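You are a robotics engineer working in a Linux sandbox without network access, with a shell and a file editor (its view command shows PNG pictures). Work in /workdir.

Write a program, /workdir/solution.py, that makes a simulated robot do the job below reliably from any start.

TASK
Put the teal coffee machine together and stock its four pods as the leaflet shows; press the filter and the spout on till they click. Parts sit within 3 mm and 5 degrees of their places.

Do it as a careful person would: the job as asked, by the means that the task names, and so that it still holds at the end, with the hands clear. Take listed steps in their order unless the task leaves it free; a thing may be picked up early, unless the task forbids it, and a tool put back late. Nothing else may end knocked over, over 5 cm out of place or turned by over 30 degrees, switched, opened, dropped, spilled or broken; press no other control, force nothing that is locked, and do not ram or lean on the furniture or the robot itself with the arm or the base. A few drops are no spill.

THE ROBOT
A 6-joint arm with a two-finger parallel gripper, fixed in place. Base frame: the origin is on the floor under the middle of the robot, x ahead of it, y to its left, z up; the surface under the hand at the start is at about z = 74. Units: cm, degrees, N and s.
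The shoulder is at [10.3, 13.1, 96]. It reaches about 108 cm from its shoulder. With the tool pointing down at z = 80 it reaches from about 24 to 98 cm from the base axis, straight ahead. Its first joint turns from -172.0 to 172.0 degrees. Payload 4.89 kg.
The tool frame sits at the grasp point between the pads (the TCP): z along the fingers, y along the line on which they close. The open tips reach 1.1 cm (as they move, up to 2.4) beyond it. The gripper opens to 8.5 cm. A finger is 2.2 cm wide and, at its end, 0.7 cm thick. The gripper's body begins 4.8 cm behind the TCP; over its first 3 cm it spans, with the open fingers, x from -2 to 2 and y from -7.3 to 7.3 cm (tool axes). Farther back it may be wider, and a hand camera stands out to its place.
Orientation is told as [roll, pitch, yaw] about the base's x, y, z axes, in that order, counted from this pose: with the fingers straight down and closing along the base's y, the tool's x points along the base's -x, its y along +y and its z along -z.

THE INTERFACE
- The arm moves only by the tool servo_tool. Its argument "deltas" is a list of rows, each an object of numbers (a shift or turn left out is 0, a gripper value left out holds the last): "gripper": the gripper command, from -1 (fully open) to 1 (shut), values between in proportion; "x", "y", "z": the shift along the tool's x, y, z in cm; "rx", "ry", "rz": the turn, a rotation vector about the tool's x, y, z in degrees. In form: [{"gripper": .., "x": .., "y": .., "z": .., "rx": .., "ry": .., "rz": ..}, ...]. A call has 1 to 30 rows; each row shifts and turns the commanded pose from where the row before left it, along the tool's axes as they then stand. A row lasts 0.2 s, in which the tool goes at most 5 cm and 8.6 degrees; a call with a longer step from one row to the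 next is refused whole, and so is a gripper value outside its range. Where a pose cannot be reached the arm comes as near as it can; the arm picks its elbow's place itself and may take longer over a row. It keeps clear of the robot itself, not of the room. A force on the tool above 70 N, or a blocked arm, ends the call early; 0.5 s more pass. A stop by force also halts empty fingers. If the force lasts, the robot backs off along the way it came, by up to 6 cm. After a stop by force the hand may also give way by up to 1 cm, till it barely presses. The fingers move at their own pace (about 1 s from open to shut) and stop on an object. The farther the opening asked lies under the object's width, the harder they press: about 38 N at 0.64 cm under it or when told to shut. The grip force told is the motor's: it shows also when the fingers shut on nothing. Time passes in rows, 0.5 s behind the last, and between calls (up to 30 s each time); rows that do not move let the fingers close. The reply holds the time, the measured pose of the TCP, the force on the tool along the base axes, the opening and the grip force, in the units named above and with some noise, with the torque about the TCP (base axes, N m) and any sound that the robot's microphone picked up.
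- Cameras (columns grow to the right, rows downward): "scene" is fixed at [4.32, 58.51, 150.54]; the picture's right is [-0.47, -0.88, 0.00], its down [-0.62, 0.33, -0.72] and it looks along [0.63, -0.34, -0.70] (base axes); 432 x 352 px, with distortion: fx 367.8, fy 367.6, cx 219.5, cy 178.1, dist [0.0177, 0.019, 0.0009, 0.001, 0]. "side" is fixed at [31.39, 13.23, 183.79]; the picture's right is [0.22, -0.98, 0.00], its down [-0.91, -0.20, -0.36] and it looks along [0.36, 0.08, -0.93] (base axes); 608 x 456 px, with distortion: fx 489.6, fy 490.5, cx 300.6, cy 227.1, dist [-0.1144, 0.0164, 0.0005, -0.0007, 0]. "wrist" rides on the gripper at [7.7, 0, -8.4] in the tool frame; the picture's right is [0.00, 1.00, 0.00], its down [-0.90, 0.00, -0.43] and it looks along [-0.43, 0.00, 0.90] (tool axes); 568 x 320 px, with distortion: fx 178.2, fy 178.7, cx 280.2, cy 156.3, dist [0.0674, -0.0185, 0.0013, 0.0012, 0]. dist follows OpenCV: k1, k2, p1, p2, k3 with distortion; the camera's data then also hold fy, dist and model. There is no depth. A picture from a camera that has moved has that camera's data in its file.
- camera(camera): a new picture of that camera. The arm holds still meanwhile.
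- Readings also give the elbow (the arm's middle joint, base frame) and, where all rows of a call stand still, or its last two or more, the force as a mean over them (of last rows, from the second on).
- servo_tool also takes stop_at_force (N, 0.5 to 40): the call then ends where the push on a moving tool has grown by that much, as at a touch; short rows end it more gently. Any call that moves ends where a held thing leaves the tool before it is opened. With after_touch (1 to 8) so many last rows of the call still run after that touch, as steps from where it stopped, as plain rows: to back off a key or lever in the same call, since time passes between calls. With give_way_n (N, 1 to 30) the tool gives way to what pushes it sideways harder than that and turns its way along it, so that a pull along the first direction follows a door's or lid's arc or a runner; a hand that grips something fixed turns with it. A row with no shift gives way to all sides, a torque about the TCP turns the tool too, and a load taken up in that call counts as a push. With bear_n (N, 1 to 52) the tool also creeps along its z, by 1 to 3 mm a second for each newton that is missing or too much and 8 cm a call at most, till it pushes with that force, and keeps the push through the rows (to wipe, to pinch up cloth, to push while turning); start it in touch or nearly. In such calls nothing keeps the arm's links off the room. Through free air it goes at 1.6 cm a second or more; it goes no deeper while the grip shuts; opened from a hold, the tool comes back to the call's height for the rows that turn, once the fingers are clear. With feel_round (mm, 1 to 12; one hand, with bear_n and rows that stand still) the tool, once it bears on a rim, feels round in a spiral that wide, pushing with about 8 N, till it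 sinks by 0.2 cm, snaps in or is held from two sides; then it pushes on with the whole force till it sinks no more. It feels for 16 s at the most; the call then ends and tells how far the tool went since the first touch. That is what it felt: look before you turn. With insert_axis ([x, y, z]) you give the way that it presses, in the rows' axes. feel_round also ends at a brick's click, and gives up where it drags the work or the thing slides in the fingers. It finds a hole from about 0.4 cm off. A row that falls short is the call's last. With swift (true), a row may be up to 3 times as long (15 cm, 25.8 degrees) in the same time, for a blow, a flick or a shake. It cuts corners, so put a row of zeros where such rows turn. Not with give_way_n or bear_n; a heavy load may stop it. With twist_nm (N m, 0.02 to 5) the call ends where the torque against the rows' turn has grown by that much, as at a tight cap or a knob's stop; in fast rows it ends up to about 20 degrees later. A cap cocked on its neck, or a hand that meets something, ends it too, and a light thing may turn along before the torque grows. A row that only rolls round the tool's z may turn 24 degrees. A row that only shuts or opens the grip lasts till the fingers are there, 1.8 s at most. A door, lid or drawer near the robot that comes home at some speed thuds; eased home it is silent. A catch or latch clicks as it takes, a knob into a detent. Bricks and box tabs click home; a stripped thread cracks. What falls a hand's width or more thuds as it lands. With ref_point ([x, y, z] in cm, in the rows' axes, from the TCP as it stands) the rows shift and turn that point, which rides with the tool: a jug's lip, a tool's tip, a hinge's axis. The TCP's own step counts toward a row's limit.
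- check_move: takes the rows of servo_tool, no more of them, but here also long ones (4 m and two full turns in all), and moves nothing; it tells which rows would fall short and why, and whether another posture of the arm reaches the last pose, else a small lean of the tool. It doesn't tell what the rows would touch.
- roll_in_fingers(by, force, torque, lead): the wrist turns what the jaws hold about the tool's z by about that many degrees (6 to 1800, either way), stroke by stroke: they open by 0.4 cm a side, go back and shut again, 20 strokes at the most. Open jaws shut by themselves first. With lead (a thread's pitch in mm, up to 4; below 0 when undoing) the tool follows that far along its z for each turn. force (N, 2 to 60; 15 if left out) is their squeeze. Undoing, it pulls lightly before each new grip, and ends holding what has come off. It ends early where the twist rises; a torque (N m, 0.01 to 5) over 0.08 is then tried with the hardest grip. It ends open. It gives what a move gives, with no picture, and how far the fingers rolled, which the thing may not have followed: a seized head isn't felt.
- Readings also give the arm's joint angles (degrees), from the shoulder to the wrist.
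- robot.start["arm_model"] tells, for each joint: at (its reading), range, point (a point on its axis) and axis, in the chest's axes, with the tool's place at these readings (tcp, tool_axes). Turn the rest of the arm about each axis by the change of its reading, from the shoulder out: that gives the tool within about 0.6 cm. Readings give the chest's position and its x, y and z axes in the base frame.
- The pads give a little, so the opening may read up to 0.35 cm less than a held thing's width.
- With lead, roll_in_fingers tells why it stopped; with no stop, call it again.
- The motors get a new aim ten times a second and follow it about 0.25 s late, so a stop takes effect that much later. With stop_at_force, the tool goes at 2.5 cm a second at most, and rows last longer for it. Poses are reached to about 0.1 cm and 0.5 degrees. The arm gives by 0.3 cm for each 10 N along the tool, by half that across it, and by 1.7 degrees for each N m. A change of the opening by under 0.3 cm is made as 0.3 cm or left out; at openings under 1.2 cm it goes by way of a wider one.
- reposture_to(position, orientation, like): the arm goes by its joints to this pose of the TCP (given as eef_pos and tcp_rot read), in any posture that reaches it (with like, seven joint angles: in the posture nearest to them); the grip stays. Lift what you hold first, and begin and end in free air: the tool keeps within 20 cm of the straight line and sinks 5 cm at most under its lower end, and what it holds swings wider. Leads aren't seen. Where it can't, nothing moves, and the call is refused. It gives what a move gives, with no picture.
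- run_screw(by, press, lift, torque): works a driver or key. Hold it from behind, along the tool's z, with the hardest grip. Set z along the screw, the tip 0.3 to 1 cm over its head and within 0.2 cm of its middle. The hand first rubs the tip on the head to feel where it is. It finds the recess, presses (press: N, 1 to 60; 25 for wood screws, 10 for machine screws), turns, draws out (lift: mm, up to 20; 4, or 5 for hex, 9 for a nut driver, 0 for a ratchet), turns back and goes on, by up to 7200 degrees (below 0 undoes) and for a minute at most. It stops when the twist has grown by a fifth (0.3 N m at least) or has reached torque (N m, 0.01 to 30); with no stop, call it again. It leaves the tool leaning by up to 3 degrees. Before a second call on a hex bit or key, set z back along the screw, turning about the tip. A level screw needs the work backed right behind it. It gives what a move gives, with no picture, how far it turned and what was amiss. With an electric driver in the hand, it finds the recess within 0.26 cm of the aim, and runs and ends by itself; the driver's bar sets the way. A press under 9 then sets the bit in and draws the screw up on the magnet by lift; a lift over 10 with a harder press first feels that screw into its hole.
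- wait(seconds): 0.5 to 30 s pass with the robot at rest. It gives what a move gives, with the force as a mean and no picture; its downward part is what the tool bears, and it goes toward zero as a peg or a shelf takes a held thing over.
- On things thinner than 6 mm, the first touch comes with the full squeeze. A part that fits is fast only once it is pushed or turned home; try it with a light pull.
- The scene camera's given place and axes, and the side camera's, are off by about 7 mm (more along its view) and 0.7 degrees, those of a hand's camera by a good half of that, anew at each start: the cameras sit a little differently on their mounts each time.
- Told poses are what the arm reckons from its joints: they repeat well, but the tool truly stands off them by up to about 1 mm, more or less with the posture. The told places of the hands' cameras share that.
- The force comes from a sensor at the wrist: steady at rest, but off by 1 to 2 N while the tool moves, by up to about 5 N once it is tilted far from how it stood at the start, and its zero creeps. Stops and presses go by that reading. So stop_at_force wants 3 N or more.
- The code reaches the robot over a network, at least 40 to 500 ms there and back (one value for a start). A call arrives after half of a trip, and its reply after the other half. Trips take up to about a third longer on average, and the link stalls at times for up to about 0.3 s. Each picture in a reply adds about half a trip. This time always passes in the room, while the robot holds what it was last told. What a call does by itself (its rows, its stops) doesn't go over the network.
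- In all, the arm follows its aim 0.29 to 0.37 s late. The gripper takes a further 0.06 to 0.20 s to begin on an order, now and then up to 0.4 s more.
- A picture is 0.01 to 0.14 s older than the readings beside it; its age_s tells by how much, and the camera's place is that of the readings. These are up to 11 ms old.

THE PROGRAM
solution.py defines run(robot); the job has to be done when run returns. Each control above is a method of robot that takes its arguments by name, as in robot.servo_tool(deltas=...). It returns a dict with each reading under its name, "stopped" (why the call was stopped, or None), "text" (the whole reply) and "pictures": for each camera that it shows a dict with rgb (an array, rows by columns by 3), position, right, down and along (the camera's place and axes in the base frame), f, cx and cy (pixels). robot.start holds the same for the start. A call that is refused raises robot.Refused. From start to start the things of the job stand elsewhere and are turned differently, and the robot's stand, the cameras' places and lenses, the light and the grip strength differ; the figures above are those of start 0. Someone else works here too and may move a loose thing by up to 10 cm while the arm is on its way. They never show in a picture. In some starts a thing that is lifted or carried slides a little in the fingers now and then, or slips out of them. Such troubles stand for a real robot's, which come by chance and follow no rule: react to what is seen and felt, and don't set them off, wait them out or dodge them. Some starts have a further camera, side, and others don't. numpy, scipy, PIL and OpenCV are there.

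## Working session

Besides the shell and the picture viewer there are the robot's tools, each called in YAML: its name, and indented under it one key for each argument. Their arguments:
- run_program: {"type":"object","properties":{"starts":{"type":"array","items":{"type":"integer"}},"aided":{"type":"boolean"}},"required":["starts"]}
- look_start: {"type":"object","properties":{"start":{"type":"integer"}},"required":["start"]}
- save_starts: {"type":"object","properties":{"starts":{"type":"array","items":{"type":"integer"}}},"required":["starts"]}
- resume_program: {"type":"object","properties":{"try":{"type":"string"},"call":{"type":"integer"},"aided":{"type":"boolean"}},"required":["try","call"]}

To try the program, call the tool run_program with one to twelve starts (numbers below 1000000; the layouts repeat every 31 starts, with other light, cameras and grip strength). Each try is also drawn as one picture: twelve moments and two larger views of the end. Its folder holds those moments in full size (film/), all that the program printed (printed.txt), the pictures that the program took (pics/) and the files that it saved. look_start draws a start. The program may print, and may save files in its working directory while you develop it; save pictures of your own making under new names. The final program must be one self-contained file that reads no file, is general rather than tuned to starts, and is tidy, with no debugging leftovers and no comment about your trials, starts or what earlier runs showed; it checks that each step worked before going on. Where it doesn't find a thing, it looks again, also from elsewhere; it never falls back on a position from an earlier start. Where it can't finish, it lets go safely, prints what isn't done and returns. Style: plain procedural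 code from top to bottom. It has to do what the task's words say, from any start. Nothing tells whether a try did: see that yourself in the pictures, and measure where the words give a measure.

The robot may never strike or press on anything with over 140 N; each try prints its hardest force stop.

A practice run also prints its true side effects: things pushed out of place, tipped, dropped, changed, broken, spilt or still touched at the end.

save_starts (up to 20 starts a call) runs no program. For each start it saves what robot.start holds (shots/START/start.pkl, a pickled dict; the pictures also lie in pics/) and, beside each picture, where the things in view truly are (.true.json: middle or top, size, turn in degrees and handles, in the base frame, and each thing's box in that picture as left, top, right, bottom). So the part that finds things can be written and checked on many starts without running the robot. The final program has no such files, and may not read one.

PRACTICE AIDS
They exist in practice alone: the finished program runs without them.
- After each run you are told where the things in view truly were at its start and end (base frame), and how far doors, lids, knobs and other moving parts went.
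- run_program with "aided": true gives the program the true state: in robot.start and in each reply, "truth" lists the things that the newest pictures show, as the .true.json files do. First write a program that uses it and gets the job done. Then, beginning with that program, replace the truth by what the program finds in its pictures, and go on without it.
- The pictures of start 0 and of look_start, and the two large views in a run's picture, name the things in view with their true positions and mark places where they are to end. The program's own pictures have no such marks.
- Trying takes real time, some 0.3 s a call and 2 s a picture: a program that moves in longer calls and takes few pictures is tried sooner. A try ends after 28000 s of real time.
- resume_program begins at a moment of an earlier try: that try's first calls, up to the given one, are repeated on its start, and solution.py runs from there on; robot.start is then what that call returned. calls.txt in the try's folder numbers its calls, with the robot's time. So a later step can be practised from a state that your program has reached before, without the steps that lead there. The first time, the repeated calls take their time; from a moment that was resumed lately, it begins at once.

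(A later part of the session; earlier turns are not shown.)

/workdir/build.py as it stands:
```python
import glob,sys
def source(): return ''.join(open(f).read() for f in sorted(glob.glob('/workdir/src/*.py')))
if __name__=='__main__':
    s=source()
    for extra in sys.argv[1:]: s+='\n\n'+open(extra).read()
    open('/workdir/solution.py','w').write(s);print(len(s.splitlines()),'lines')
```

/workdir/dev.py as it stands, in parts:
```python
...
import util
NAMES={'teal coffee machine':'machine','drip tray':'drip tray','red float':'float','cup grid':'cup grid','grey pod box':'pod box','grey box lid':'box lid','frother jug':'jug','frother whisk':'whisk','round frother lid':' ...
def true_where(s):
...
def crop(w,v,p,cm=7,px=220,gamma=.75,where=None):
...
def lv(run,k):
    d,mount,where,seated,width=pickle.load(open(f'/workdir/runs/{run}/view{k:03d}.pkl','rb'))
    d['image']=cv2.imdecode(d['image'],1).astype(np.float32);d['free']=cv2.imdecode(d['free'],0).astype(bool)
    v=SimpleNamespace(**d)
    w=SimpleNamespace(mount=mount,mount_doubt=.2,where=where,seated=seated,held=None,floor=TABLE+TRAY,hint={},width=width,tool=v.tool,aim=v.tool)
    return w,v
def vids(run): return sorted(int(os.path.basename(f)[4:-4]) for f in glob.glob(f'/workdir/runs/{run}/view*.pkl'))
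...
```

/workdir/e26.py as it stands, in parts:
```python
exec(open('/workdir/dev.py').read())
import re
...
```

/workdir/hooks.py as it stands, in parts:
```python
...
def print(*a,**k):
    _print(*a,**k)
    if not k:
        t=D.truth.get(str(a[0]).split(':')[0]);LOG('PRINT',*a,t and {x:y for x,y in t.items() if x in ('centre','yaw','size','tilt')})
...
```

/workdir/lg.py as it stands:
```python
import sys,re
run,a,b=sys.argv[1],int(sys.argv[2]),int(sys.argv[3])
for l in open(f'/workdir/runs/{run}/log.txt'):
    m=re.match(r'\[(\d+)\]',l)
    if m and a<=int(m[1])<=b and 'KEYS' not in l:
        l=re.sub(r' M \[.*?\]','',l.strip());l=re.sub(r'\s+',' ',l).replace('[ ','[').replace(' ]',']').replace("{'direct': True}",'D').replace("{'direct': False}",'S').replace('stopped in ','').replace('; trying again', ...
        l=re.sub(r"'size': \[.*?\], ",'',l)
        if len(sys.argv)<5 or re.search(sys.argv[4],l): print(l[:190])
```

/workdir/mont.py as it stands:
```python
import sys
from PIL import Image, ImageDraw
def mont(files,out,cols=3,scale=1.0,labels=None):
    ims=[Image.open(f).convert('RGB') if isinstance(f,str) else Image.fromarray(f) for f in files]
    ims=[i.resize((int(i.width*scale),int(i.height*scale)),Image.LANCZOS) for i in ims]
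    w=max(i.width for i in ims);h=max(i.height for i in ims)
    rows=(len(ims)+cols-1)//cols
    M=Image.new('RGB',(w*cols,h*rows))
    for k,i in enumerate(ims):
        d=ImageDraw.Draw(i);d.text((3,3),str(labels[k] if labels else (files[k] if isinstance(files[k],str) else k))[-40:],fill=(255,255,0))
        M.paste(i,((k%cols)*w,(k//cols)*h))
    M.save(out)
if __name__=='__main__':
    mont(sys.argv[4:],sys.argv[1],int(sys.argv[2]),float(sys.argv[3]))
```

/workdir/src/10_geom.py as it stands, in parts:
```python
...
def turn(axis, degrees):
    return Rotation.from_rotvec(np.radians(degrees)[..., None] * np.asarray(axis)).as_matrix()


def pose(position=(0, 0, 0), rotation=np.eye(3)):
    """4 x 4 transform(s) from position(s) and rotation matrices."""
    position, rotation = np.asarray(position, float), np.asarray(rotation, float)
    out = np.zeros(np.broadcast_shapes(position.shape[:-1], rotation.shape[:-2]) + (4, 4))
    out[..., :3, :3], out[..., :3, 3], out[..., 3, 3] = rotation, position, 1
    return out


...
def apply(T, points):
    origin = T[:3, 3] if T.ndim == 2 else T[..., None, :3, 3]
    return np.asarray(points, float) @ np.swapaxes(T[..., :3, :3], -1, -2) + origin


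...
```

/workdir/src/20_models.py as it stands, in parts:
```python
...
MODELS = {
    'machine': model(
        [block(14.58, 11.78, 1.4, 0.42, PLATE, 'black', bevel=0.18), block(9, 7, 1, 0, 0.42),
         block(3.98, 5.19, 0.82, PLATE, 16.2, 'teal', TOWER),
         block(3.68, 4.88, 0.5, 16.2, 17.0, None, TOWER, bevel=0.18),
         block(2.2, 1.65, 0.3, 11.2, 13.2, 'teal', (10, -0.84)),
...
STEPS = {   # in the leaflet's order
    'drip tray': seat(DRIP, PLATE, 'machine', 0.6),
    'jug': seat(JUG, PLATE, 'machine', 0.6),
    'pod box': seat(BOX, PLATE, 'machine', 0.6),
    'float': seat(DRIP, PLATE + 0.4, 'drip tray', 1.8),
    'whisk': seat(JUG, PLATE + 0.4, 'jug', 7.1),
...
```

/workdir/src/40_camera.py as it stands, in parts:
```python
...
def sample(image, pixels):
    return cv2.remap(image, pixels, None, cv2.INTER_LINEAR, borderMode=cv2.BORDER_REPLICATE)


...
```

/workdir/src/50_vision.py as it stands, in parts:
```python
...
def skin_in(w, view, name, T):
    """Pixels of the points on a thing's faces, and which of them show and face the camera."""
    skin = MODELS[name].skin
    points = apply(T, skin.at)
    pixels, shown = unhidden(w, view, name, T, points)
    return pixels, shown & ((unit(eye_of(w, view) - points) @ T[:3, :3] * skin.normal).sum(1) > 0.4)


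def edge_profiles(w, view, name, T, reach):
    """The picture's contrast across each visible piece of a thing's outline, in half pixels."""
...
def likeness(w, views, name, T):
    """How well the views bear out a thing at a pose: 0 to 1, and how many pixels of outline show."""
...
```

```bash
cd /workdir && export OMP_NUM_THREADS=1 && cat > e28.py <<'E'
exec(open('/workdir/dev.py').read())
ims=[]
def add(run,ids,name,T=None,cm=8,gamma=.8):
    for i in ids:
        w,v=lv(run,i);P=T if T is not None else w.where[name]
        ims.append(crop(w,v,apply(P,MODELS[name].centre),cm,240,gamma,{name:P} if len(ims)%2 else None))
        sk=MODELS[name].skin;px,sh=skin_in(w,v,name,P);c=sample(v.image,px[None,sh])[0] if sh.any() else np.zeros((1,3),np.float32)
        e=edge_profiles(w,v,name,P,3)
        print(run,i,name,np.round(likeness(w,[v],name,P),2),'edges',e and np.average(e.ridge[:,5:8].max(1),weights=e.weight).round(2),'rgb',np.median(c,0),'hsv',np.percentile(cv2.cvtColor(c[None].clip(0,255)/255,cv2.COLOR_RGB2HSV)[0],[20,50,80],axis=0).T.round(2).tolist())
print([i for i in vids('015_start319') if 76<i<92 or 138<i<154],[i for i in vids('015_start327') if 312<i<330])
T=lv('015_start319',78)[0].where['pod box']
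add('015_start319',[i for i in vids('015_start319') if 76<i<90][:6],'pod box',T)
add('015_start319',[i for i in vids('015_start319') if 139<i<160][:6],'pod box',pose([48.9,44.1,74.4],turn(Z,-43)))
w=lv('015_start327',322)[0]
add('015_start327',[320,320,322,322],'brew unit',w.where['machine']@STEPS['brew unit'].place,8,.5)
w=lv('015_start327',214)[0]
add('015_start327',[214,214],'tank',w.where['tank'],10)
mont(ims,'v/a.png',6)
E
python3 e28.py
```

```text
[78, 80, 82, 84, 87, 89, 91, 140, 142, 144, 146, 148, 150, 153] [313, 320, 322, 325, 327, 329]
015_start319 78 pod box [  0.24 481.65] edges 0.57 rgb [14.75 13.75 11.51] hsv [[39.56, 58.18, 82.14], [0.07, 0.14, 0.22], [0.02, 0.06, 0.17]]
015_start319 80 pod box [  0.34 374.63] edges 0.66 rgb [20.67 19.99 17.9 ] hsv [[29.9, 55.62, 82.53], [0.05, 0.12, 0.26], [0.04, 0.08, 0.2]]
015_start319 82 pod box [  0.48 371.05] edges 0.57 rgb [54.07 50.02 42.81] hsv [[35.81, 40.97, 107.01], [0.05, 0.19, 0.22], [0.07, 0.21, 0.24]]
015_start319 84 pod box [  0.34 481.32] edges 0.68 rgb [23.5  24.81 23.72] hsv [[29.01, 60.0, 131.11], [0.04, 0.1, 0.31], [0.04, 0.1, 0.19]]
015_start319 87 pod box [  0.26 464.16] edges 0.48 rgb [27.   28.   26.37] hsv [[51.41, 78.5, 120.0], [0.06, 0.08, 0.11], [0.04, 0.11, 0.23]]
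015_start319 89 pod box [  0.47 463.32] edges 0.69 rgb [33.57 33.66 32.18] hsv [[52.19, 68.6, 112.83], [0.03, 0.05, 0.11], [0.05, 0.13, 0.22]]
015_start319 140 pod box [  0.41 591.04] edges 0.61 rgb [34.98 34.56 33.56] hsv [[38.86, 60.0, 110.71], [0.03, 0.05, 0.15], [0.05, 0.14, 0.29]]
015_start319 142 pod box [  0.46 414.14] edges 0.7 rgb [32.19 33.14 32.12] hsv [[33.09, 52.68, 84.82], [0.04, 0.08, 0.18], [0.06, 0.13, 0.33]]
015_start319 144 pod box [  0.26 313.93] edges 0.64 rgb [48.05 38.68 29.93] hsv [[26.43, 28.95, 49.52], [0.1, 0.29, 0.42], [0.06, 0.19, 0.22]]
015_start319 146 pod box [  0.49 484.67] edges 0.72 rgb [41.12 41.92 41.46] hsv [[29.9, 64.82, 118.43], [0.02, 0.04, 0.22], [0.06, 0.17, 0.37]]
015_start319 148 pod box [  0.51 454.93] edges 0.6 rgb [68.94 60.72 53.32] hsv [[27.86, 42.47, 121.12], [0.03, 0.08, 0.22], [0.11, 0.27, 0.32]]
015_start319 150 pod box [  0.19 469.36] edges 0.57 rgb [44.06 34.89 28.22] hsv [[24.12, 27.99, 45.84], [0.13, 0.3, 0.37], [0.07, 0.17, 0.2]]
015_start327 320 brew unit [  0.68 376.42] edges 0.68 rgb [38.7  34.58 27.56] hsv [[25.38, 30.92, 37.99], [0.15, 0.18, 0.8], [0.12, 0.15, 0.5]]
015_start327 320 brew unit [  0.68 376.42] edges 0.68 rgb [38.7  34.58 27.56] hsv [[25.38, 30.92, 37.99], [0.15, 0.18, 0.8], [0.12, 0.15, 0.5]]
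015_start327 322 brew unit [  0.65 373.66] edges 0.65 rgb [63.2  57.54 44.  ] hsv [[26.54, 34.43, 39.5], [0.13, 0.16, 0.64], [0.17, 0.25, 0.71]]
015_start327 322 brew unit [  0.65 373.66] edges 0.65 rgb [63.2  57.54 44.  ] hsv [[26.54, 34.43, 39.5], [0.13, 0.16, 0.64], [0.17, 0.25, 0.71]]
015_start327 214 tank [  0.26 674.81] edges 0.47 rgb [91.31 97.97 86.25] hsv [[48.9, 87.43, 147.47], [0.11, 0.14, 0.25], [0.33, 0.39, 0.52]]
015_start327 214 tank [  0.26 674.81] edges 0.47 rgb [91.31 97.97 86.25] hsv [[48.9, 87.43, 147.47], [0.11, 0.14, 0.25], [0.33, 0.39, 0.52]]
```

View /workdir/v/a.png

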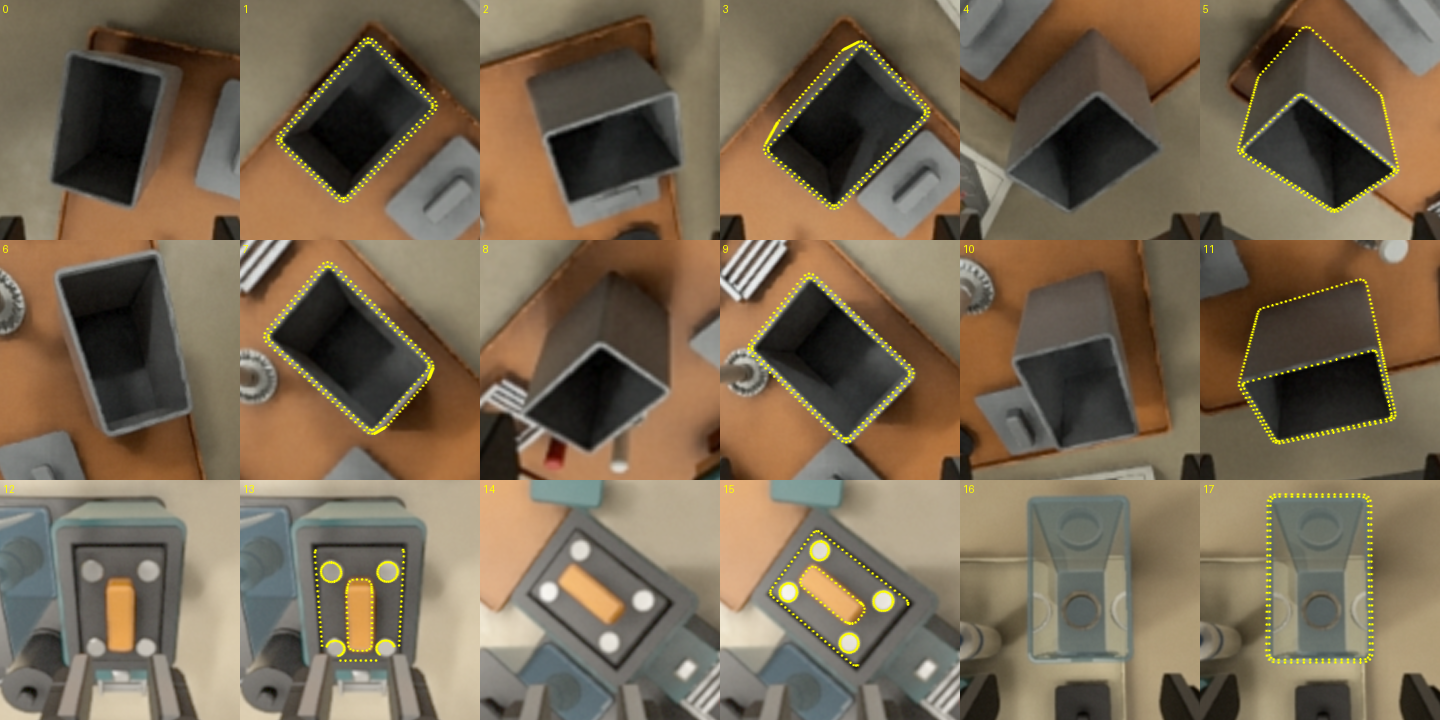

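```bash
cd /workdir && python3 lg.py 015_start323 205 420 | grep -v "machine True" | cut -c1-175 | head -70
```

```text
[206] sits True seen [0.05 -0.01 -0.05 -0.46 1.87 -0.71] TRUE off seat [0.01 -0.03 -0.11]
[206] ===== tank clock 525.6 real 572
[208] confirm False [0.17 526.64] moved [0. 0. 0.] z 74.42 err [0.1 -0.01 0.02] yaw -0.2
[208] search tank [69.1 -78.51 81.42] {}
[299] search -> tank True [69.04 -78.52 88.36] tilt 180.0 [0.5 1238.06]
[309] study [0.54 2086.36] dark 0.0 up [-0. -0. -1. 88.37] turned 0.0
[309] plan D None
[309] plan S cost 15.1 width 5.8 skew 0 tcp [0. -0.59 -0.26] pick tilt 52 put tilt False cpu 2.1
[316] confirm True [0.52 565.21] moved [0. 0.02 -0.01] z 88.36
[321] picked w 5.81 held-plan [-0.09 0.04 -0.01 0.27 -0.22 -0.15]
[324] hold [0.03 0. 0. -0.1 0.08 0.13] [0.58 447.06] w 5.81
[325] 27 stop_at=4 F [1.2, 0.8, 3.0] w 5.81 at [20.07 -23.78 2.46] | row 25: FORCE
[325] let go at [20.07 -23.78 2.46] tilt 89.9 F [1.2, 0.8, 3.0]
[327] ===== tank clock 839.2 real 872
[329] confirm True [0.68 472.55] moved [0.08 -0.01 0.02] z 78.74
[337] study [0.61 2375.09] dark -0.06 up [-0. 1. -0. 78.69] turned 179.0
[337] plan D cost 5.4 width 5.8 skew 0 tcp [0. -1.07 14.63] pick tilt 38 put tilt 52 cpu 0.1
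[338] PRINT tank: there is no way to the tank {'centre': [30.5, -60.4, 78.7], 'yaw': -60.0, 'tilt': 90}
[341] ===== tank clock 873.3 real 903
[343] confirm True [0.74 429.59] moved [-0.01 0.08 -0.15] z 78.54
[351] study [0.63 2386.8] dark -0.07 up [0. -1. -0. 78.69] turned 180.0
[351] plan D cost 5.1 width 5.8 skew 0 tcp [0. -0.32 14.11] pick tilt 45 put tilt 45 cpu 0.1
[354] confirm True [0.62 648.93] moved [0.01 -0. -0.02] z 78.68
[359] picked w 5.81 held-plan [-0.08 0.03 0.16 -0.06 0.42 -0.2]
[363] hold [0.02 -0.01 0.01 -0.04 0.21 0.01] [0.68 457.91] w 5.81 err [-0.05 -0.02 -0.03] yaw 0.3
[365] 15 stop_at=5 F [-2.0, 0.2, -3.3] w 5.81 at [0.06 -0.06 0.44] | row 10: FORCE
[366] hold [0.01 -0. 0.01 -0.02 0.23 0.02] [0.71 452.03] w 5.81 err [-0.03 0. -0.14] yaw 0.4
[367] 16 stop_at=12 F [-1.0, -0.1, -1.2] w 5.81 at [0.06 0.02 -0.12] | row 14: FORCE
[367] let go at [0.06 0.02 -0.12] tilt 0.2 F [-1.0, -0.1, -1.2]
[372] sits True seen [0.1 0.14 -0.14 1.09 -0.37 0.19] TRUE off seat [0.07 -0. -0.08]
[372] ===== filter clock 951.4 real 988
[374] search hood [57.34 -63.98 76.98] {'everywhere': False}
[384] search -> hood True [57.35 -64. 74.41] tilt 1.0 [0.65 1079.53]
[384] confirm True [0.61 228.81] moved [-0.03 -0.1 -0.07] z 74.32
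[384] plan D cost 3.0 width 1.4 skew 0 tcp [0. 0.2 13.76] pick tilt 15 put tilt 15 cpu 0.7
[387] confirm True [0.66 303.2] moved [0.02 0.06 0.05] z 74.37
[392] 7 F [-0.8, 0.0, -0.8] w 0.0 at [30.61 10.18 0.8] | row 7: the held thing left the tool
[392] PRINT filter: the filter slipped out of the fingers None
[395] ===== filter clock 999.0 real 1036
[395] search filter [69.72 -70.05 91.12] {}
[405] search -> filter True [69.49 -69.97 74.42] tilt 0.0 [0.64 750.29]
[405] plan D cost 3.0 width 1.4 skew 0 tcp [0. 0.2 13.76] pick tilt 15 put tilt 15 cpu 0.4
[408] confirm True [0.68 302.44] moved [0.02 0.03 -0.] z 74.42
[413] picked w 1.41 held-plan [-0.02 0.03 0.08 0.12 -0.11 0.28]
[416] hold [0.23 -0.01 -0.08 0.05 -1.74 -0.02] [0.78 322.87] w 1.36
[418] 15 stop_at=5 F [0.1, 0.2, 0.9] w 1.36 at [-0.14 -0.09 13.77] | row 9: FORCE
[419] hold [-0. -0. -0. 0.01 0. -0.] [0.74 322.94] w 1.36
[420] 27 stop_at=28 F [0.3, 0.2, 1.7] w 1.36 at [-0.07 -0.01 13.01] | row 23: FORCE
```

```bash
cd /workdir && python3 lg.py 015_start324 0 90 | cut -c1-175; python3 lg.py 015_start324 480 620 | grep -v "machine True" | cut -c1-175 | tail -32
```

```text
[30] survey {'machine': 'err [-0.1 0.05 -0.08] yaw 0.1', 'leaflet': '', 'tank lid': 'err [-0.1 0.06 -0.02] yaw 0.3'}
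[30] ===== drip tray clock 69.1 real 113
[32] confirm True [0.57 588.47] moved [-0.03 0.03 0.] z 74.12 err [-0.1 -0.02 -0.28] yaw 0.6
[32] plan D cost 2.1 width 5.8 skew 0 tcp [0. -1.52 3.45] pick tilt 8 put tilt 8 cpu 1.3
[35] confirm True [0.68 657.94] moved [0.06 0.08 0.11] z 74.23 err [-0.04 0.06 -0.17] yaw 0.4
[40] picked w 5.81 held-plan [-0.05 0.01 -0.06 0.02 -0.15 0.16] err [-0.01 0.02 -0.23] yaw 0.2
[44] hold [0.26 -0. -0.1 0.17 -11.13 -0.18] [0.48 666.19] w 5.84 err [-0.04 0.11 -0.15] yaw 0.1
[44] search machine [73.4 31.14 73.99] {}
[55] search -> machine True [75.25 29.53 73.9] tilt 0.0 [0.64 4955.65]
[55] machine False [2.45 0.17 -0.02 -0.14 0.1 5.47] [0.62 2090.1] err [-0.02 -0.05 -0.1] yaw 0.6
[58] hold [0. 0.01 -0.01 0.14 0.08 -0.19] [0.47 666.14] w 5.84 err [-0.05 0.04 -0.16] yaw -0.4
[58] machine True [-0.04 0. 0.06 0.06 0.04 -0.15] [0.7 1935.15] err [-0.06 -0.04 -0.04] yaw 0.4
[58] PRINT drip tray: the drip tray no longer sits in the fingers as planned {'centre': [78.6, 17.9, 79.4], 'yaw': 141.0, 'tilt': 2}
[61] machine True [0. 0.03 -0.06 -0.02 0.03 0.04] [0.71 2105.84] err [-0.03 -0.02 -0.1] yaw 0.5
[67] hold [-0.02 -0.02 0.03 0.12 0.12 -0.06] [0.56 668.89] w 5.84 err [0.03 0.09 -0.12] yaw 0.1
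[68] 26 stop_at=4 F [1.0, 0.7, 1.9] w 5.84 at [-4.71 -25.92 -2.27] | row 22: FORCE
[68] let go at [-4.71 -25.92 -2.27] tilt 0.3 F [1.0, 0.7, 1.9]
[70] ===== drip tray clock 189.7 real 246
[72] confirm True [0.5 588.65] moved [-0.25 -0.12 -0.16] z 73.78 err [-0.17 -0.05 -0.22] yaw -0.2
[72] plan D cost 2.1 width 5.8 skew 0 tcp [0. -1.52 3.45] pick tilt 8 put tilt 8 cpu 0.1
[75] confirm True [0.56 654.4] moved [0.03 0.02 -0.03] z 73.75 err [-0.14 -0.03 -0.25] yaw -0.4
[80] picked w 5.81 held-plan [-0.3 0.01 0.06 0.18 -0.2 -0.25] err [0.14 0.16 -0.19] yaw -0.2
[83] hold [0. 0.02 -0.02 0.01 -0.04 -0.05] [0.61 593.19] w 5.81 err [0.03 0.23 -0.22] yaw 0.4
[83] machine True [-0.02 0.02 0.04 0.05 0.02 0.08] [0.71 2058.72] err [-0.04 0.01 -0.06] yaw 0.5
[86] let go at [0.01 0.11 -0.14] tilt 0.4 F [0.4, -0.1, 4.5]
[509] search -> spout True [75.62 50.9 76.34] tilt 169.0 [0.69 95.99]
[509] study [0. 0.] dark 0.0 up [-0.01 -0.19 -0.98 76.34] turned 0.0
[509] plan D None
[509] plan S None
[509] PRINT spout: no grasp on the spout can be reached None
[512] ===== spout clock 1287.8 real 1333
[512] search spout [75.75 50.8 75.51] {}
[594] search -> spout True [58.6 36.29 77.15] tilt 179.0 [0.39 961.49]
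[602] study [0.4 1344.27] dark 0.45 up [-0.03 -0. -1. 77.17] turned 3.0
[602] plan D None
[602] plan S cost 18.5 width 7.6 skew 0 tcp [-0.53 0. 0.82] pick tilt 43 put tilt False cpu 0.6
[609] confirm True [0.33 390.55] moved [-0.01 0.02 -0.01] z 77.16
[611] 10 stop_at=7 F [2.3, 0.0, 1.6] w 8.5 at | row 8: FORCE
[611] PRINT spout: the fingers met something on their way to the spout None
[614] ===== spout clock 1571.1 real 1575
[616] confirm True [0.4 345.39] moved [-0.03 -0.08 -0.13] z 77.03
```

```bash
cd /workdir && ls && wc -l src/*.py && cat src/00_head.py src/10_geom.py src/20_models.py
```

```text
P30.pkl
__pycache__
ba.py
build.py
cal12.pkl
cal12b.pkl
cal12c.pkl
cal3.pkl
cal30.pkl
dev.py
devgeom.py
devlib.py
dimfit.py
e1.py
e10.py
e11.py
e12.py
e13.py
e14.py
e15.py
e16.py
e2.py
e20.py
e21.py
e22.py
e23.py
e24.py
e25.py
e26.py
e27.py
e28.py
e3.py
e4.py
e5.py
e6.py
e7.py
e8.py
e9.py
ed.py
f1.py
f2.py
f3.py
f4.py
f5.py
g1.py
g2.py
g3.py
g4.py
g5.py
g6.py
g7.py
given.pkl
hooks.py
kin.py
leaf.py
leaflets.pkl
lg.py
mach30.pkl
mont.py
ortho.py
pics
probe.py
runs
shapefit.py
shots
solution.py
spout30.pkl
src
src_v1
start0
stats.py
summ.py
t_look.py
tour3.pkl
tour30.pkl
tourplan.py
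util.py
v
vv.py
vw.py
   27 src/00_head.py
  172 src/10_geom.py
  145 src/20_models.py
  277 src/30_arm.py
  108 src/40_camera.py
  232 src/50_vision.py
  213 src/55_find.py
  193 src/60_plan.py
  317 src/70_act.py
 1684 total
"""Assemble the teal coffee machine and stock its pods, as its leaflet shows.

Every part has a small geometric model.  The hand camera finds the parts by
matching those models' outlines and colours, a planner picks a grasp that the
arm can use both where the part lies and where it belongs (setting the part
down in between where no single grasp will do), and each part is seated by
feel and then checked in a new picture.  Units: cm, degrees, N.
"""
import re
from contextlib import suppress
from functools import lru_cache
from types import SimpleNamespace

import cv2
import numpy as np
from scipy.ndimage import gaussian_filter1d, maximum_filter1d, minimum_filter1d
from scipy.spatial import ConvexHull
from scipy.spatial.transform import Rotation


class Trouble(Exception):
    """A step did not work out as planned."""


class OutOfReach(Trouble):
    """The camera can't be brought to see a point."""


# ---------------------------------------------------------------- geometry

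X, Y, Z = np.eye(3)


def length(v):
    return np.sqrt(np.einsum('...i,...i', v, v))


def unit(v):
    v = np.asarray(v, float)
    return v / (length(v)[..., None] + 1e-12)


def turn(axis, degrees):
    return Rotation.from_rotvec(np.radians(degrees)[..., None] * np.asarray(axis)).as_matrix()


def pose(position=(0, 0, 0), rotation=np.eye(3)):
    """4 x 4 transform(s) from position(s) and rotation matrices."""
    position, rotation = np.asarray(position, float), np.asarray(rotation, float)
    out = np.zeros(np.broadcast_shapes(position.shape[:-1], rotation.shape[:-2]) + (4, 4))
    out[..., :3, :3], out[..., :3, 3], out[..., 3, 3] = rotation, position, 1
    return out


def spins(count):
    """Equally spaced turns about z."""
    return pose(rotation=turn(Z, np.arange(count) * 360 / count))


def inverse(T):
    back = np.swapaxes(T[..., :3, :3], -1, -2)
    return pose(-(back @ T[..., :3, 3:])[..., 0], back)


def apply(T, points):
    origin = T[:3, 3] if T.ndim == 2 else T[..., None, :3, 3]
    return np.asarray(points, float) @ np.swapaxes(T[..., :3, :3], -1, -2) + origin


def shifted(T, by):
    return pose(T[..., :3, 3] + by, T[..., :3, :3])


def nudged(T, step, pivot=(0, 0, 0)):
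    """T shifted by step[:3] and turned by step[3:] about its own point pivot."""
    spin = Rotation.from_rotvec(np.radians(step[3:6])).as_matrix()
    centre = apply(T, pivot)
    return pose(centre + step[:3] + spin @ (T[:3, 3] - centre), spin @ T[:3, :3])


def step_between(A, B):
    """Shift and rotation vector that take A to B, along A's own axes."""
    D = inverse(A) @ B
    return np.r_[D[:3, 3], Rotation.from_matrix(D[:3, :3]).as_rotvec(degrees=True)]


def straight(A, B, count):
    """Poses on the straight way from A to B, both included."""
    step, share = step_between(A, B), np.linspace(0, 1, count + 1)[:, None]
    return A @ pose(share * step[:3], Rotation.from_rotvec(share * step[3:], True).as_matrix())


def angle_between(A, B):
    trace = (A[..., :3, :3] * B[..., :3, :3]).sum((-1, -2))
    return np.degrees(np.arccos(np.clip((trace - 1) / 2, -1, 1)))


def tilt_of(T):
    return np.degrees(np.arccos(np.clip(T[..., 2, 2], -1, 1)))


def swing(a, b):
    """The smallest rotation that takes direction a to direction b."""
    axis = np.cross(a, b) if abs(a @ b) < 0.999999 else np.cross(a, [0.0, 0.8, 0.6])
    return turn(unit(axis), np.degrees(np.arccos(np.clip(a @ b, -1, 1))))


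def outline(hx, hy, r, z, at=(0, 0)):
    """Corners of a rounded rectangle with half sides hx, hy (a circle if both equal r)."""
    r = max(min(r, hx, hy), 0.02)
    steps = 8 if hx == hy else 3
    points = []
    for quarter, (sx, sy) in enumerate([(1, 1), (-1, 1), (-1, -1), (1, -1)]):
        a = (quarter + np.arange(steps + (hx != hy)) / steps) * np.pi / 2
        points.append(np.c_[at[0] + sx * (hx - r) + r * np.cos(a),
                            at[1] + sy * (hy - r) + r * np.sin(a), np.full(len(a), z)])
    return np.concatenate(points)


def ring(r, z, at=(0, 0)):
    return outline(r, r, r, z, at)


def block(hx, hy, r, z0, z1, colour=None, at=(0, 0), bevel=0.0, foot=0.0, taper=0.0, wall=0.0, mouth=1):
    """An upright rounded block, bevelled at top and foot.

    With a wall it is hollow, and open at the top (mouth 1) or below (mouth -1)."""
    levels = sorted({(foot, z0), (0.0, z0 + foot), (taper, z1 - bevel), (taper + bevel, z1)})
    corners = np.concatenate([outline(hx - d, hy - d, r - d, z, at) for d, z in levels])
    hull = ConvexHull(corners)
    half = np.array([hx - taper / 2, hy - taper / 2, (z1 - z0) / 2])
    return SimpleNamespace(hull=hull, planes=np.unique(hull.equations.round(5), axis=0),
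                           centre=np.array([*at, (z0 + z1) / 2]), half=half,
                           rounding=min(r, *half[:2]), wall=wall, mouth=mouth, colour=colour,
                           radius=length(half) + taper)


def post(r, z0, z1, colour=None, **shape):
    return block(r, r, r, z0, z1, colour, **shape)


def distance_to(solid, points):
    """Signed distance of points from a block."""
    offset = np.abs(points - solid.centre) - solid.half
    x, y, end = offset[..., 0] + solid.rounding, offset[..., 1] + solid.rounding, offset[..., 2]
    side = np.hypot(x.clip(0), y.clip(0)) + np.minimum(np.maximum(x, y), 0) - solid.rounding
    distance = np.hypot(side.clip(0), end.clip(0)) + np.minimum(np.maximum(side, end), 0)
    if solid.wall:
        over_floor = solid.mouth * (points[..., 2] - solid.centre[2]) + solid.half[2]
        distance = np.maximum(distance, np.minimum(-side, over_floor) - solid.wall)
    return distance


def hidden_by(solid, eye, points):
    """Which points a block hides from the eye (both in the block's frame)."""
    rays = eye - points
    nearest = np.clip(((solid.centre - points) * rays).sum(1) / (rays * rays).sum(1), 0, 1)
    close = length(points + nearest[:, None] * rays - solid.centre) < solid.radius
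    out = np.zeros(len(points), bool)
    if close.any():
        height = points[close] @ solid.planes[:, :3].T + solid.planes[:, 3] + 0.03
        climb = rays[close] @ solid.planes[:, :3].T + 1e-12
        enter = np.where(climb < 0, -height / climb, 0).max(1)
        leave = np.where(climb > 0, -height / climb, 1)
        by_mouth = (solid.wall > 0) & (solid.mouth * solid.planes[leave.argmin(1), 2] > 0.9)
        out[close] = (enter < leave.min(1)) & ~(by_mouth & (height.max(1) < 0))
    return out


def edge_samples(blocks, lines, spacing):
    """Points along all edges, with their direction, two face normals and share of length."""
    edges = []
    for hull in [solid.hull for solid in blocks]:
        normals = hull.equations[:, :3]
        edges += [(*hull.points[np.delete(face, k)], normals[i], normals[j])
                  for i, face in enumerate(hull.simplices) for k, j in enumerate(hull.neighbors[i])
                  if i < j and normals[i] @ normals[j] < 0.9999]
    for line in lines:
        edges += [(a, b, Z, -Z) for a, b in zip(line, np.roll(line, -1, 0))]
    rows = []
    for a, b, first, second in edges:
        count = int(np.ceil(length(b - a) / spacing - 0.01))
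        rows += [np.r_[a + (b - a) * (k + 0.5) / count, unit(b - a), first, second,
                       length(b - a) / count] for k in range(count)]
    rows = np.array(rows)
    return SimpleNamespace(at=rows[:, :3], along=rows[:, 3:6], first=rows[:, 6:9],
                           second=rows[:, 9:12], length=rows[:, 12])


def skin_samples(blocks, count):
    """Points spread evenly over the blocks' faces, with their normal and colour."""
    random = np.random.default_rng(0)
    faces = np.concatenate([b.hull.points[b.hull.simplices] for b in blocks])
    normals = np.concatenate([b.hull.equations[:, :3] for b in blocks])
    colours = np.concatenate([[b.colour or ''] * len(b.hull.simplices) for b in blocks])
    area = np.cumsum(length(np.cross(faces[:, 1] - faces[:, 0], faces[:, 2] - faces[:, 0])))
    chosen = np.searchsorted(area, (np.arange(count) + 0.5) * area[-1] / count)
    at = (random.dirichlet([1, 1, 1], count)[:, :, None] * faces[chosen]).sum(1)
    return SimpleNamespace(at=at, normal=normals[chosen], colour=colours[chosen])

# ---------------------------------------------------------------- the things

TABLE = 74.0        # height of the table top
TRAY = 0.4          # height of a tray's floor over it
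PLATE = 2.2         # height of the machine's base plate
STAND = 1.6         # height of the block that the spout may rest on
ROUND = 24          # turns that stand for a round part's symmetry


def model(blocks, lines=(), turns=2, grips=(0,), pinches=(), spacing=0.35):
    """A thing made of blocks.  Its origin is under its middle and its long side runs along y.

    grips: the blocks to close the fingers round, best first.  pinches: further pieces to
    take it by where it has fallen over, each with the direction in which the fingers close."""
    lines = list(lines) + [outline(*(b.half[:2] - b.wall), b.rounding - b.wall,
                                   b.centre[2] + b.mouth * (b.half[2] + 0.01), b.centre)
                           for b in blocks if b.wall]
    corners = np.concatenate([b.hull.points for b in blocks])
    centre = (corners.min(0) + corners.max(0)) / 2
    holds = [(blocks[k] if isinstance(k, int) else k, across, 2 * rank)
             for rank, k in enumerate(grips) for across in (X, Y)[:1 if turns == ROUND else 2]]
    return SimpleNamespace(
        blocks=blocks, turns=turns, corners=corners, holds=holds + [(*pinch, 6) for pinch in pinches],
        centre=centre, radius=length(corners - centre).max(),
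        balance=np.average([b.centre for b in blocks], 0, [b.half.prod() for b in blocks]),
        edges=edge_samples(blocks, lines, spacing), skin=skin_samples(blocks, 400))


def vessel(body, *others, **details):
    """An open box, which can also be pinched by a wall."""
    (hx, hy, hz), z, half = body.half, body.centre[2], body.wall / 2
    walls = [(block(half, hy - 0.8, 0, z - hz, z + hz, at=(hx - half, 0)), X),
             (block(hx - 0.8, half, 0, z - hz, z + hz, at=(0, hy - half)), Y)]
    return model([body, *others], pinches=walls, **details)


def handle(z, colour):
    return block(0.69, 1.99, 0.35, z, z + 1.4, colour, bevel=0.2)


def rim(at, hx, hy, r=0.45):
    return block(hx + 0.35, hy + 0.35, r + 0.35, PLATE, PLATE + 0.5, at=at, wall=0.22)


def lid(hx, hy, colour):
    return model([block(hx, hy, 0.45, 0.6, 0.9, colour), handle(0.9, colour),
                  block(hx - 0.28, hy - 0.28, 0.25, 0, 0.6, foot=0.2)],
                 grips=[1, 0], pinches=[(block(hx - 0.5, hy - 0.5, 0.2, 0, 0.9), Z)])


def pod(colour):
    return model([post(1.5, 0.17, 2.78, colour, taper=0.3, bevel=0.42), post(1.85, 0, 0.17, colour)],
                 turns=ROUND, pinches=[(post(1.85, -0.45, 0.6), X)])


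POD_RINGS = {'red': (-6.9, -8.5), 'green': (-11.9, -8.5),
             'purple': (-6.9, -3.5), 'gold': (-11.9, -3.5)}
JUG, BOX, DRIP, TANK, TOWER, PEG = (0.5, -6.2), (-10.2, 6.2), (10, -6.8), (-0.5, 6), (10, 6), (10, -1.2)

MODELS = {
    'machine': model(
        [block(14.58, 11.78, 1.4, 0.42, PLATE, 'black', bevel=0.18), block(9, 7, 1, 0, 0.42),
         block(3.98, 5.19, 0.82, PLATE, 16.2, 'teal', TOWER),
         block(3.68, 4.88, 0.5, 16.2, 17.0, None, TOWER, bevel=0.18),
         block(2.2, 1.65, 0.3, 11.2, 13.2, 'teal', (10, -0.84)),
         block(0.68, 0.48, 0.1, 13.2, 14.7, None, PEG, bevel=0.25),
         rim(JUG, 2.9, 2.9, 2.9), rim(BOX, 2.8, 4.0), rim(DRIP, 2.9, 3.8), rim(TANK, 2.9, 4.7)],
        [ring(r, z, at) for at in POD_RINGS.values() for r, z in ((2.3, 2.68), (1.94, 2.57))],
        turns=1, spacing=0.5),
    'leaflet': model([block(21, 14.85, 0.1, -0.2, 0, 'white')],
                     [outline(4.2, 3.35, 0.4, 0, (12, -10.35)), outline(3.9, 3.15, 0, 0, (-16.1, -10.55))],
                     turns=1, spacing=1.0),
    'jug': model([post(2.9, 0, 7.5, 'steel', wall=0.28)], turns=ROUND),
    'pod box': vessel(block(2.8, 4.0, 0.45, 0, 8, 'grey', wall=0.22)),
    'drip tray': vessel(block(2.9, 3.8, 0.45, 0, 2.2, 'grey', wall=0.22),
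                        lines=[outline(2.66, 3.56, 0.2, 0.4)]),
    'whisk': model([post(1.9, 0, 0.65, 'steel', bevel=0.15), post(0.76, 0.65, 1.7, 'white'),
                    post(0.65, 1.7, 6.2, 'white', bevel=0.2)], turns=ROUND, grips=[2]),
    'float': model([post(0.8, 0, 2.8, 'red', bevel=0.2)], turns=ROUND),
    'round lid': model([post(2.9, 0.6, 0.9, 'black'), post(0.89, 0.9, 2.4, 'black', bevel=0.2),
                        post(2.55, 0, 0.6, foot=0.2)],
                       turns=ROUND, grips=[1], pinches=[(post(2.35, 0, 0.9), Z), (post(2.9, 0.2, 1.3), X)]),
    'box lid': lid(2.8, 4.0, 'grey'),
    'cup grid': model(
        [block(0.23, 3.8, 0.1, 0.6, 1.7, 'steel', (x, 0)) for x in (-2.65, 2.65)]
        + [block(2.5, 0.2, 0.02, 0.8, 0.9, 'steel', (0, side * y))
           for side in (-1, 1) for y in (1.2, 2.0, 2.8, 3.6)]
        + [block(0.15, 3.5, 0.1, 0, 0.6, None, (x, 0)) for x in (-2.45, 2.45)],
        grips=[block(2.88, 3.8, 0.1, 0.6, 1.7)]),
    'tank': vessel(block(2.9, 4.7, 0.5, 0, 14, 'clear', wall=0.15)),
    'filter': model([post(1.6, 0, 7, 'white', bevel=0.2, foot=0.3),
                     post(0.7, 7, 12.7, 'blue', bevel=0.2)],
                    [ring(1.62, z) for z in (5.2, 6.1)], turns=ROUND, grips=[1, 0]),
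    'tank lid': lid(2.9, 4.7, 'black'),
    'brew unit': model([block(2.53, 3.74, 0.3, 0, 5.05, 'black', bevel=0.25),
                        block(0.7, 2.0, 0.4, 5.05, 6.6, 'orange', bevel=0.2)],
                       [ring(0.57, 5.3, (x, y)) for x in (-1.6, 1.6) for y in (-2.5, 2.5)],
                       grips=[1, 0]),
    'hood': vessel(block(4.0, 5.2, 0.8, 0, 3.7, 'teal', bevel=0.2, wall=0.22, mouth=-1),
                   handle(3.7, 'steel'), grips=[1]),
    'spout': model([block(1.8, 3.8, 0.55, 1.6, 2.8, 'teal', bevel=0.3),
                    block(1.4, 3.57, 0.2, 0, 1.6, None, (0, 0.12)),
                    post(0.47, -1.1, 0, 'black', at=(0, -2.5), foot=0.15)], turns=1),
    **{colour + ' pod': pod(colour) for colour in POD_RINGS},
}
DARK, LIGHT = -1, 1
MARKS = {   # what tells a part's ends apart: place, outward normal, step to either side, shade
    'float': [((0, 0, 0), -Z, 0.6 * aside, DARK) for aside in (X, Y)],
    'spout': [((1.4 * s, 1.3, z), s * X, 0.4 * Y, DARK) for s in (-1, 1) for z in (0.3, 0.7, 1.1)]
    + [((0.47 * s, -2.5, -0.5), s * X, 0.9 * Y, DARK) for s in (-1, 1)]
    + [((0, -2.97, -0.5), -Y, 0.9 * X, DARK), ((0, -2.5, -1.1), -Z, 0.9 * X, DARK),
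       ((0, 2.5, 0), -Z, 1.1 * X, DARK)],
    **{name: [(b.centre + (b.half - 0.1) * aside + b.mouth * b.half * Z, b.mouth * Z, 0.45 * aside, LIGHT)
              for b in MODELS[name].blocks[:1] for aside in (X, -X, Y, -Y)]
       for name in ('jug', 'pod box', 'drip tray', 'tank', 'hood')}}
TOPPLY = ('float', 'spout')                          # these may lie any way up
LEAFLET_LEAN = pose((0, 7.43, 13.06), turn(X, 60))   # the sheet, from the middle of its foot
ROOM = [block(200, 20, 1, 0, 200, at=(0, 36)),       # the wall and its shelf, from there too
        block(200, 30, 1, 69, 100, at=(0, 12))]
TABLE_TOP = (-31, 88), (-58, 18)                     # and the table's edges


def seat(at, z, on, depth, click=False):
    """A part's place on the machine, what carries it there, and how deep it goes in."""
    return SimpleNamespace(place=pose((*at, z)), on=on, depth=depth, click=click)


STEPS = {   # in the leaflet's order
    'drip tray': seat(DRIP, PLATE, 'machine', 0.6),
    'jug': seat(JUG, PLATE, 'machine', 0.6),
    'pod box': seat(BOX, PLATE, 'machine', 0.6),
    'float': seat(DRIP, PLATE + 0.4, 'drip tray', 1.8),
    'whisk': seat(JUG, PLATE + 0.4, 'jug', 7.1),
    'cup grid': seat(DRIP, PLATE + 1.6, 'drip tray', 1.5),
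    'round lid': seat(JUG, PLATE + 6.9, 'jug', 0.6),
    'box lid': seat(BOX, PLATE + 7.4, 'pod box', 0.6),
    'tank': seat(TANK, PLATE, 'machine', 0.6),
    'filter': seat(TANK, PLATE + 0.4, 'tank', 13.6, click=True),
    'tank lid': seat(TANK, PLATE + 13.4, 'tank', 0.6),
    'brew unit': seat(TOWER, 12.5, 'machine', 4.5),
    'hood': seat(TOWER, 16.2, 'machine', 2.4),
    'spout': seat((PEG[0], PEG[1] - 2.5), 13.2, 'machine', 1.5, click=True),
    **{colour + ' pod': seat(at, PLATE, 'machine', 0.6) for colour, at in POD_RINGS.items()},
}
```

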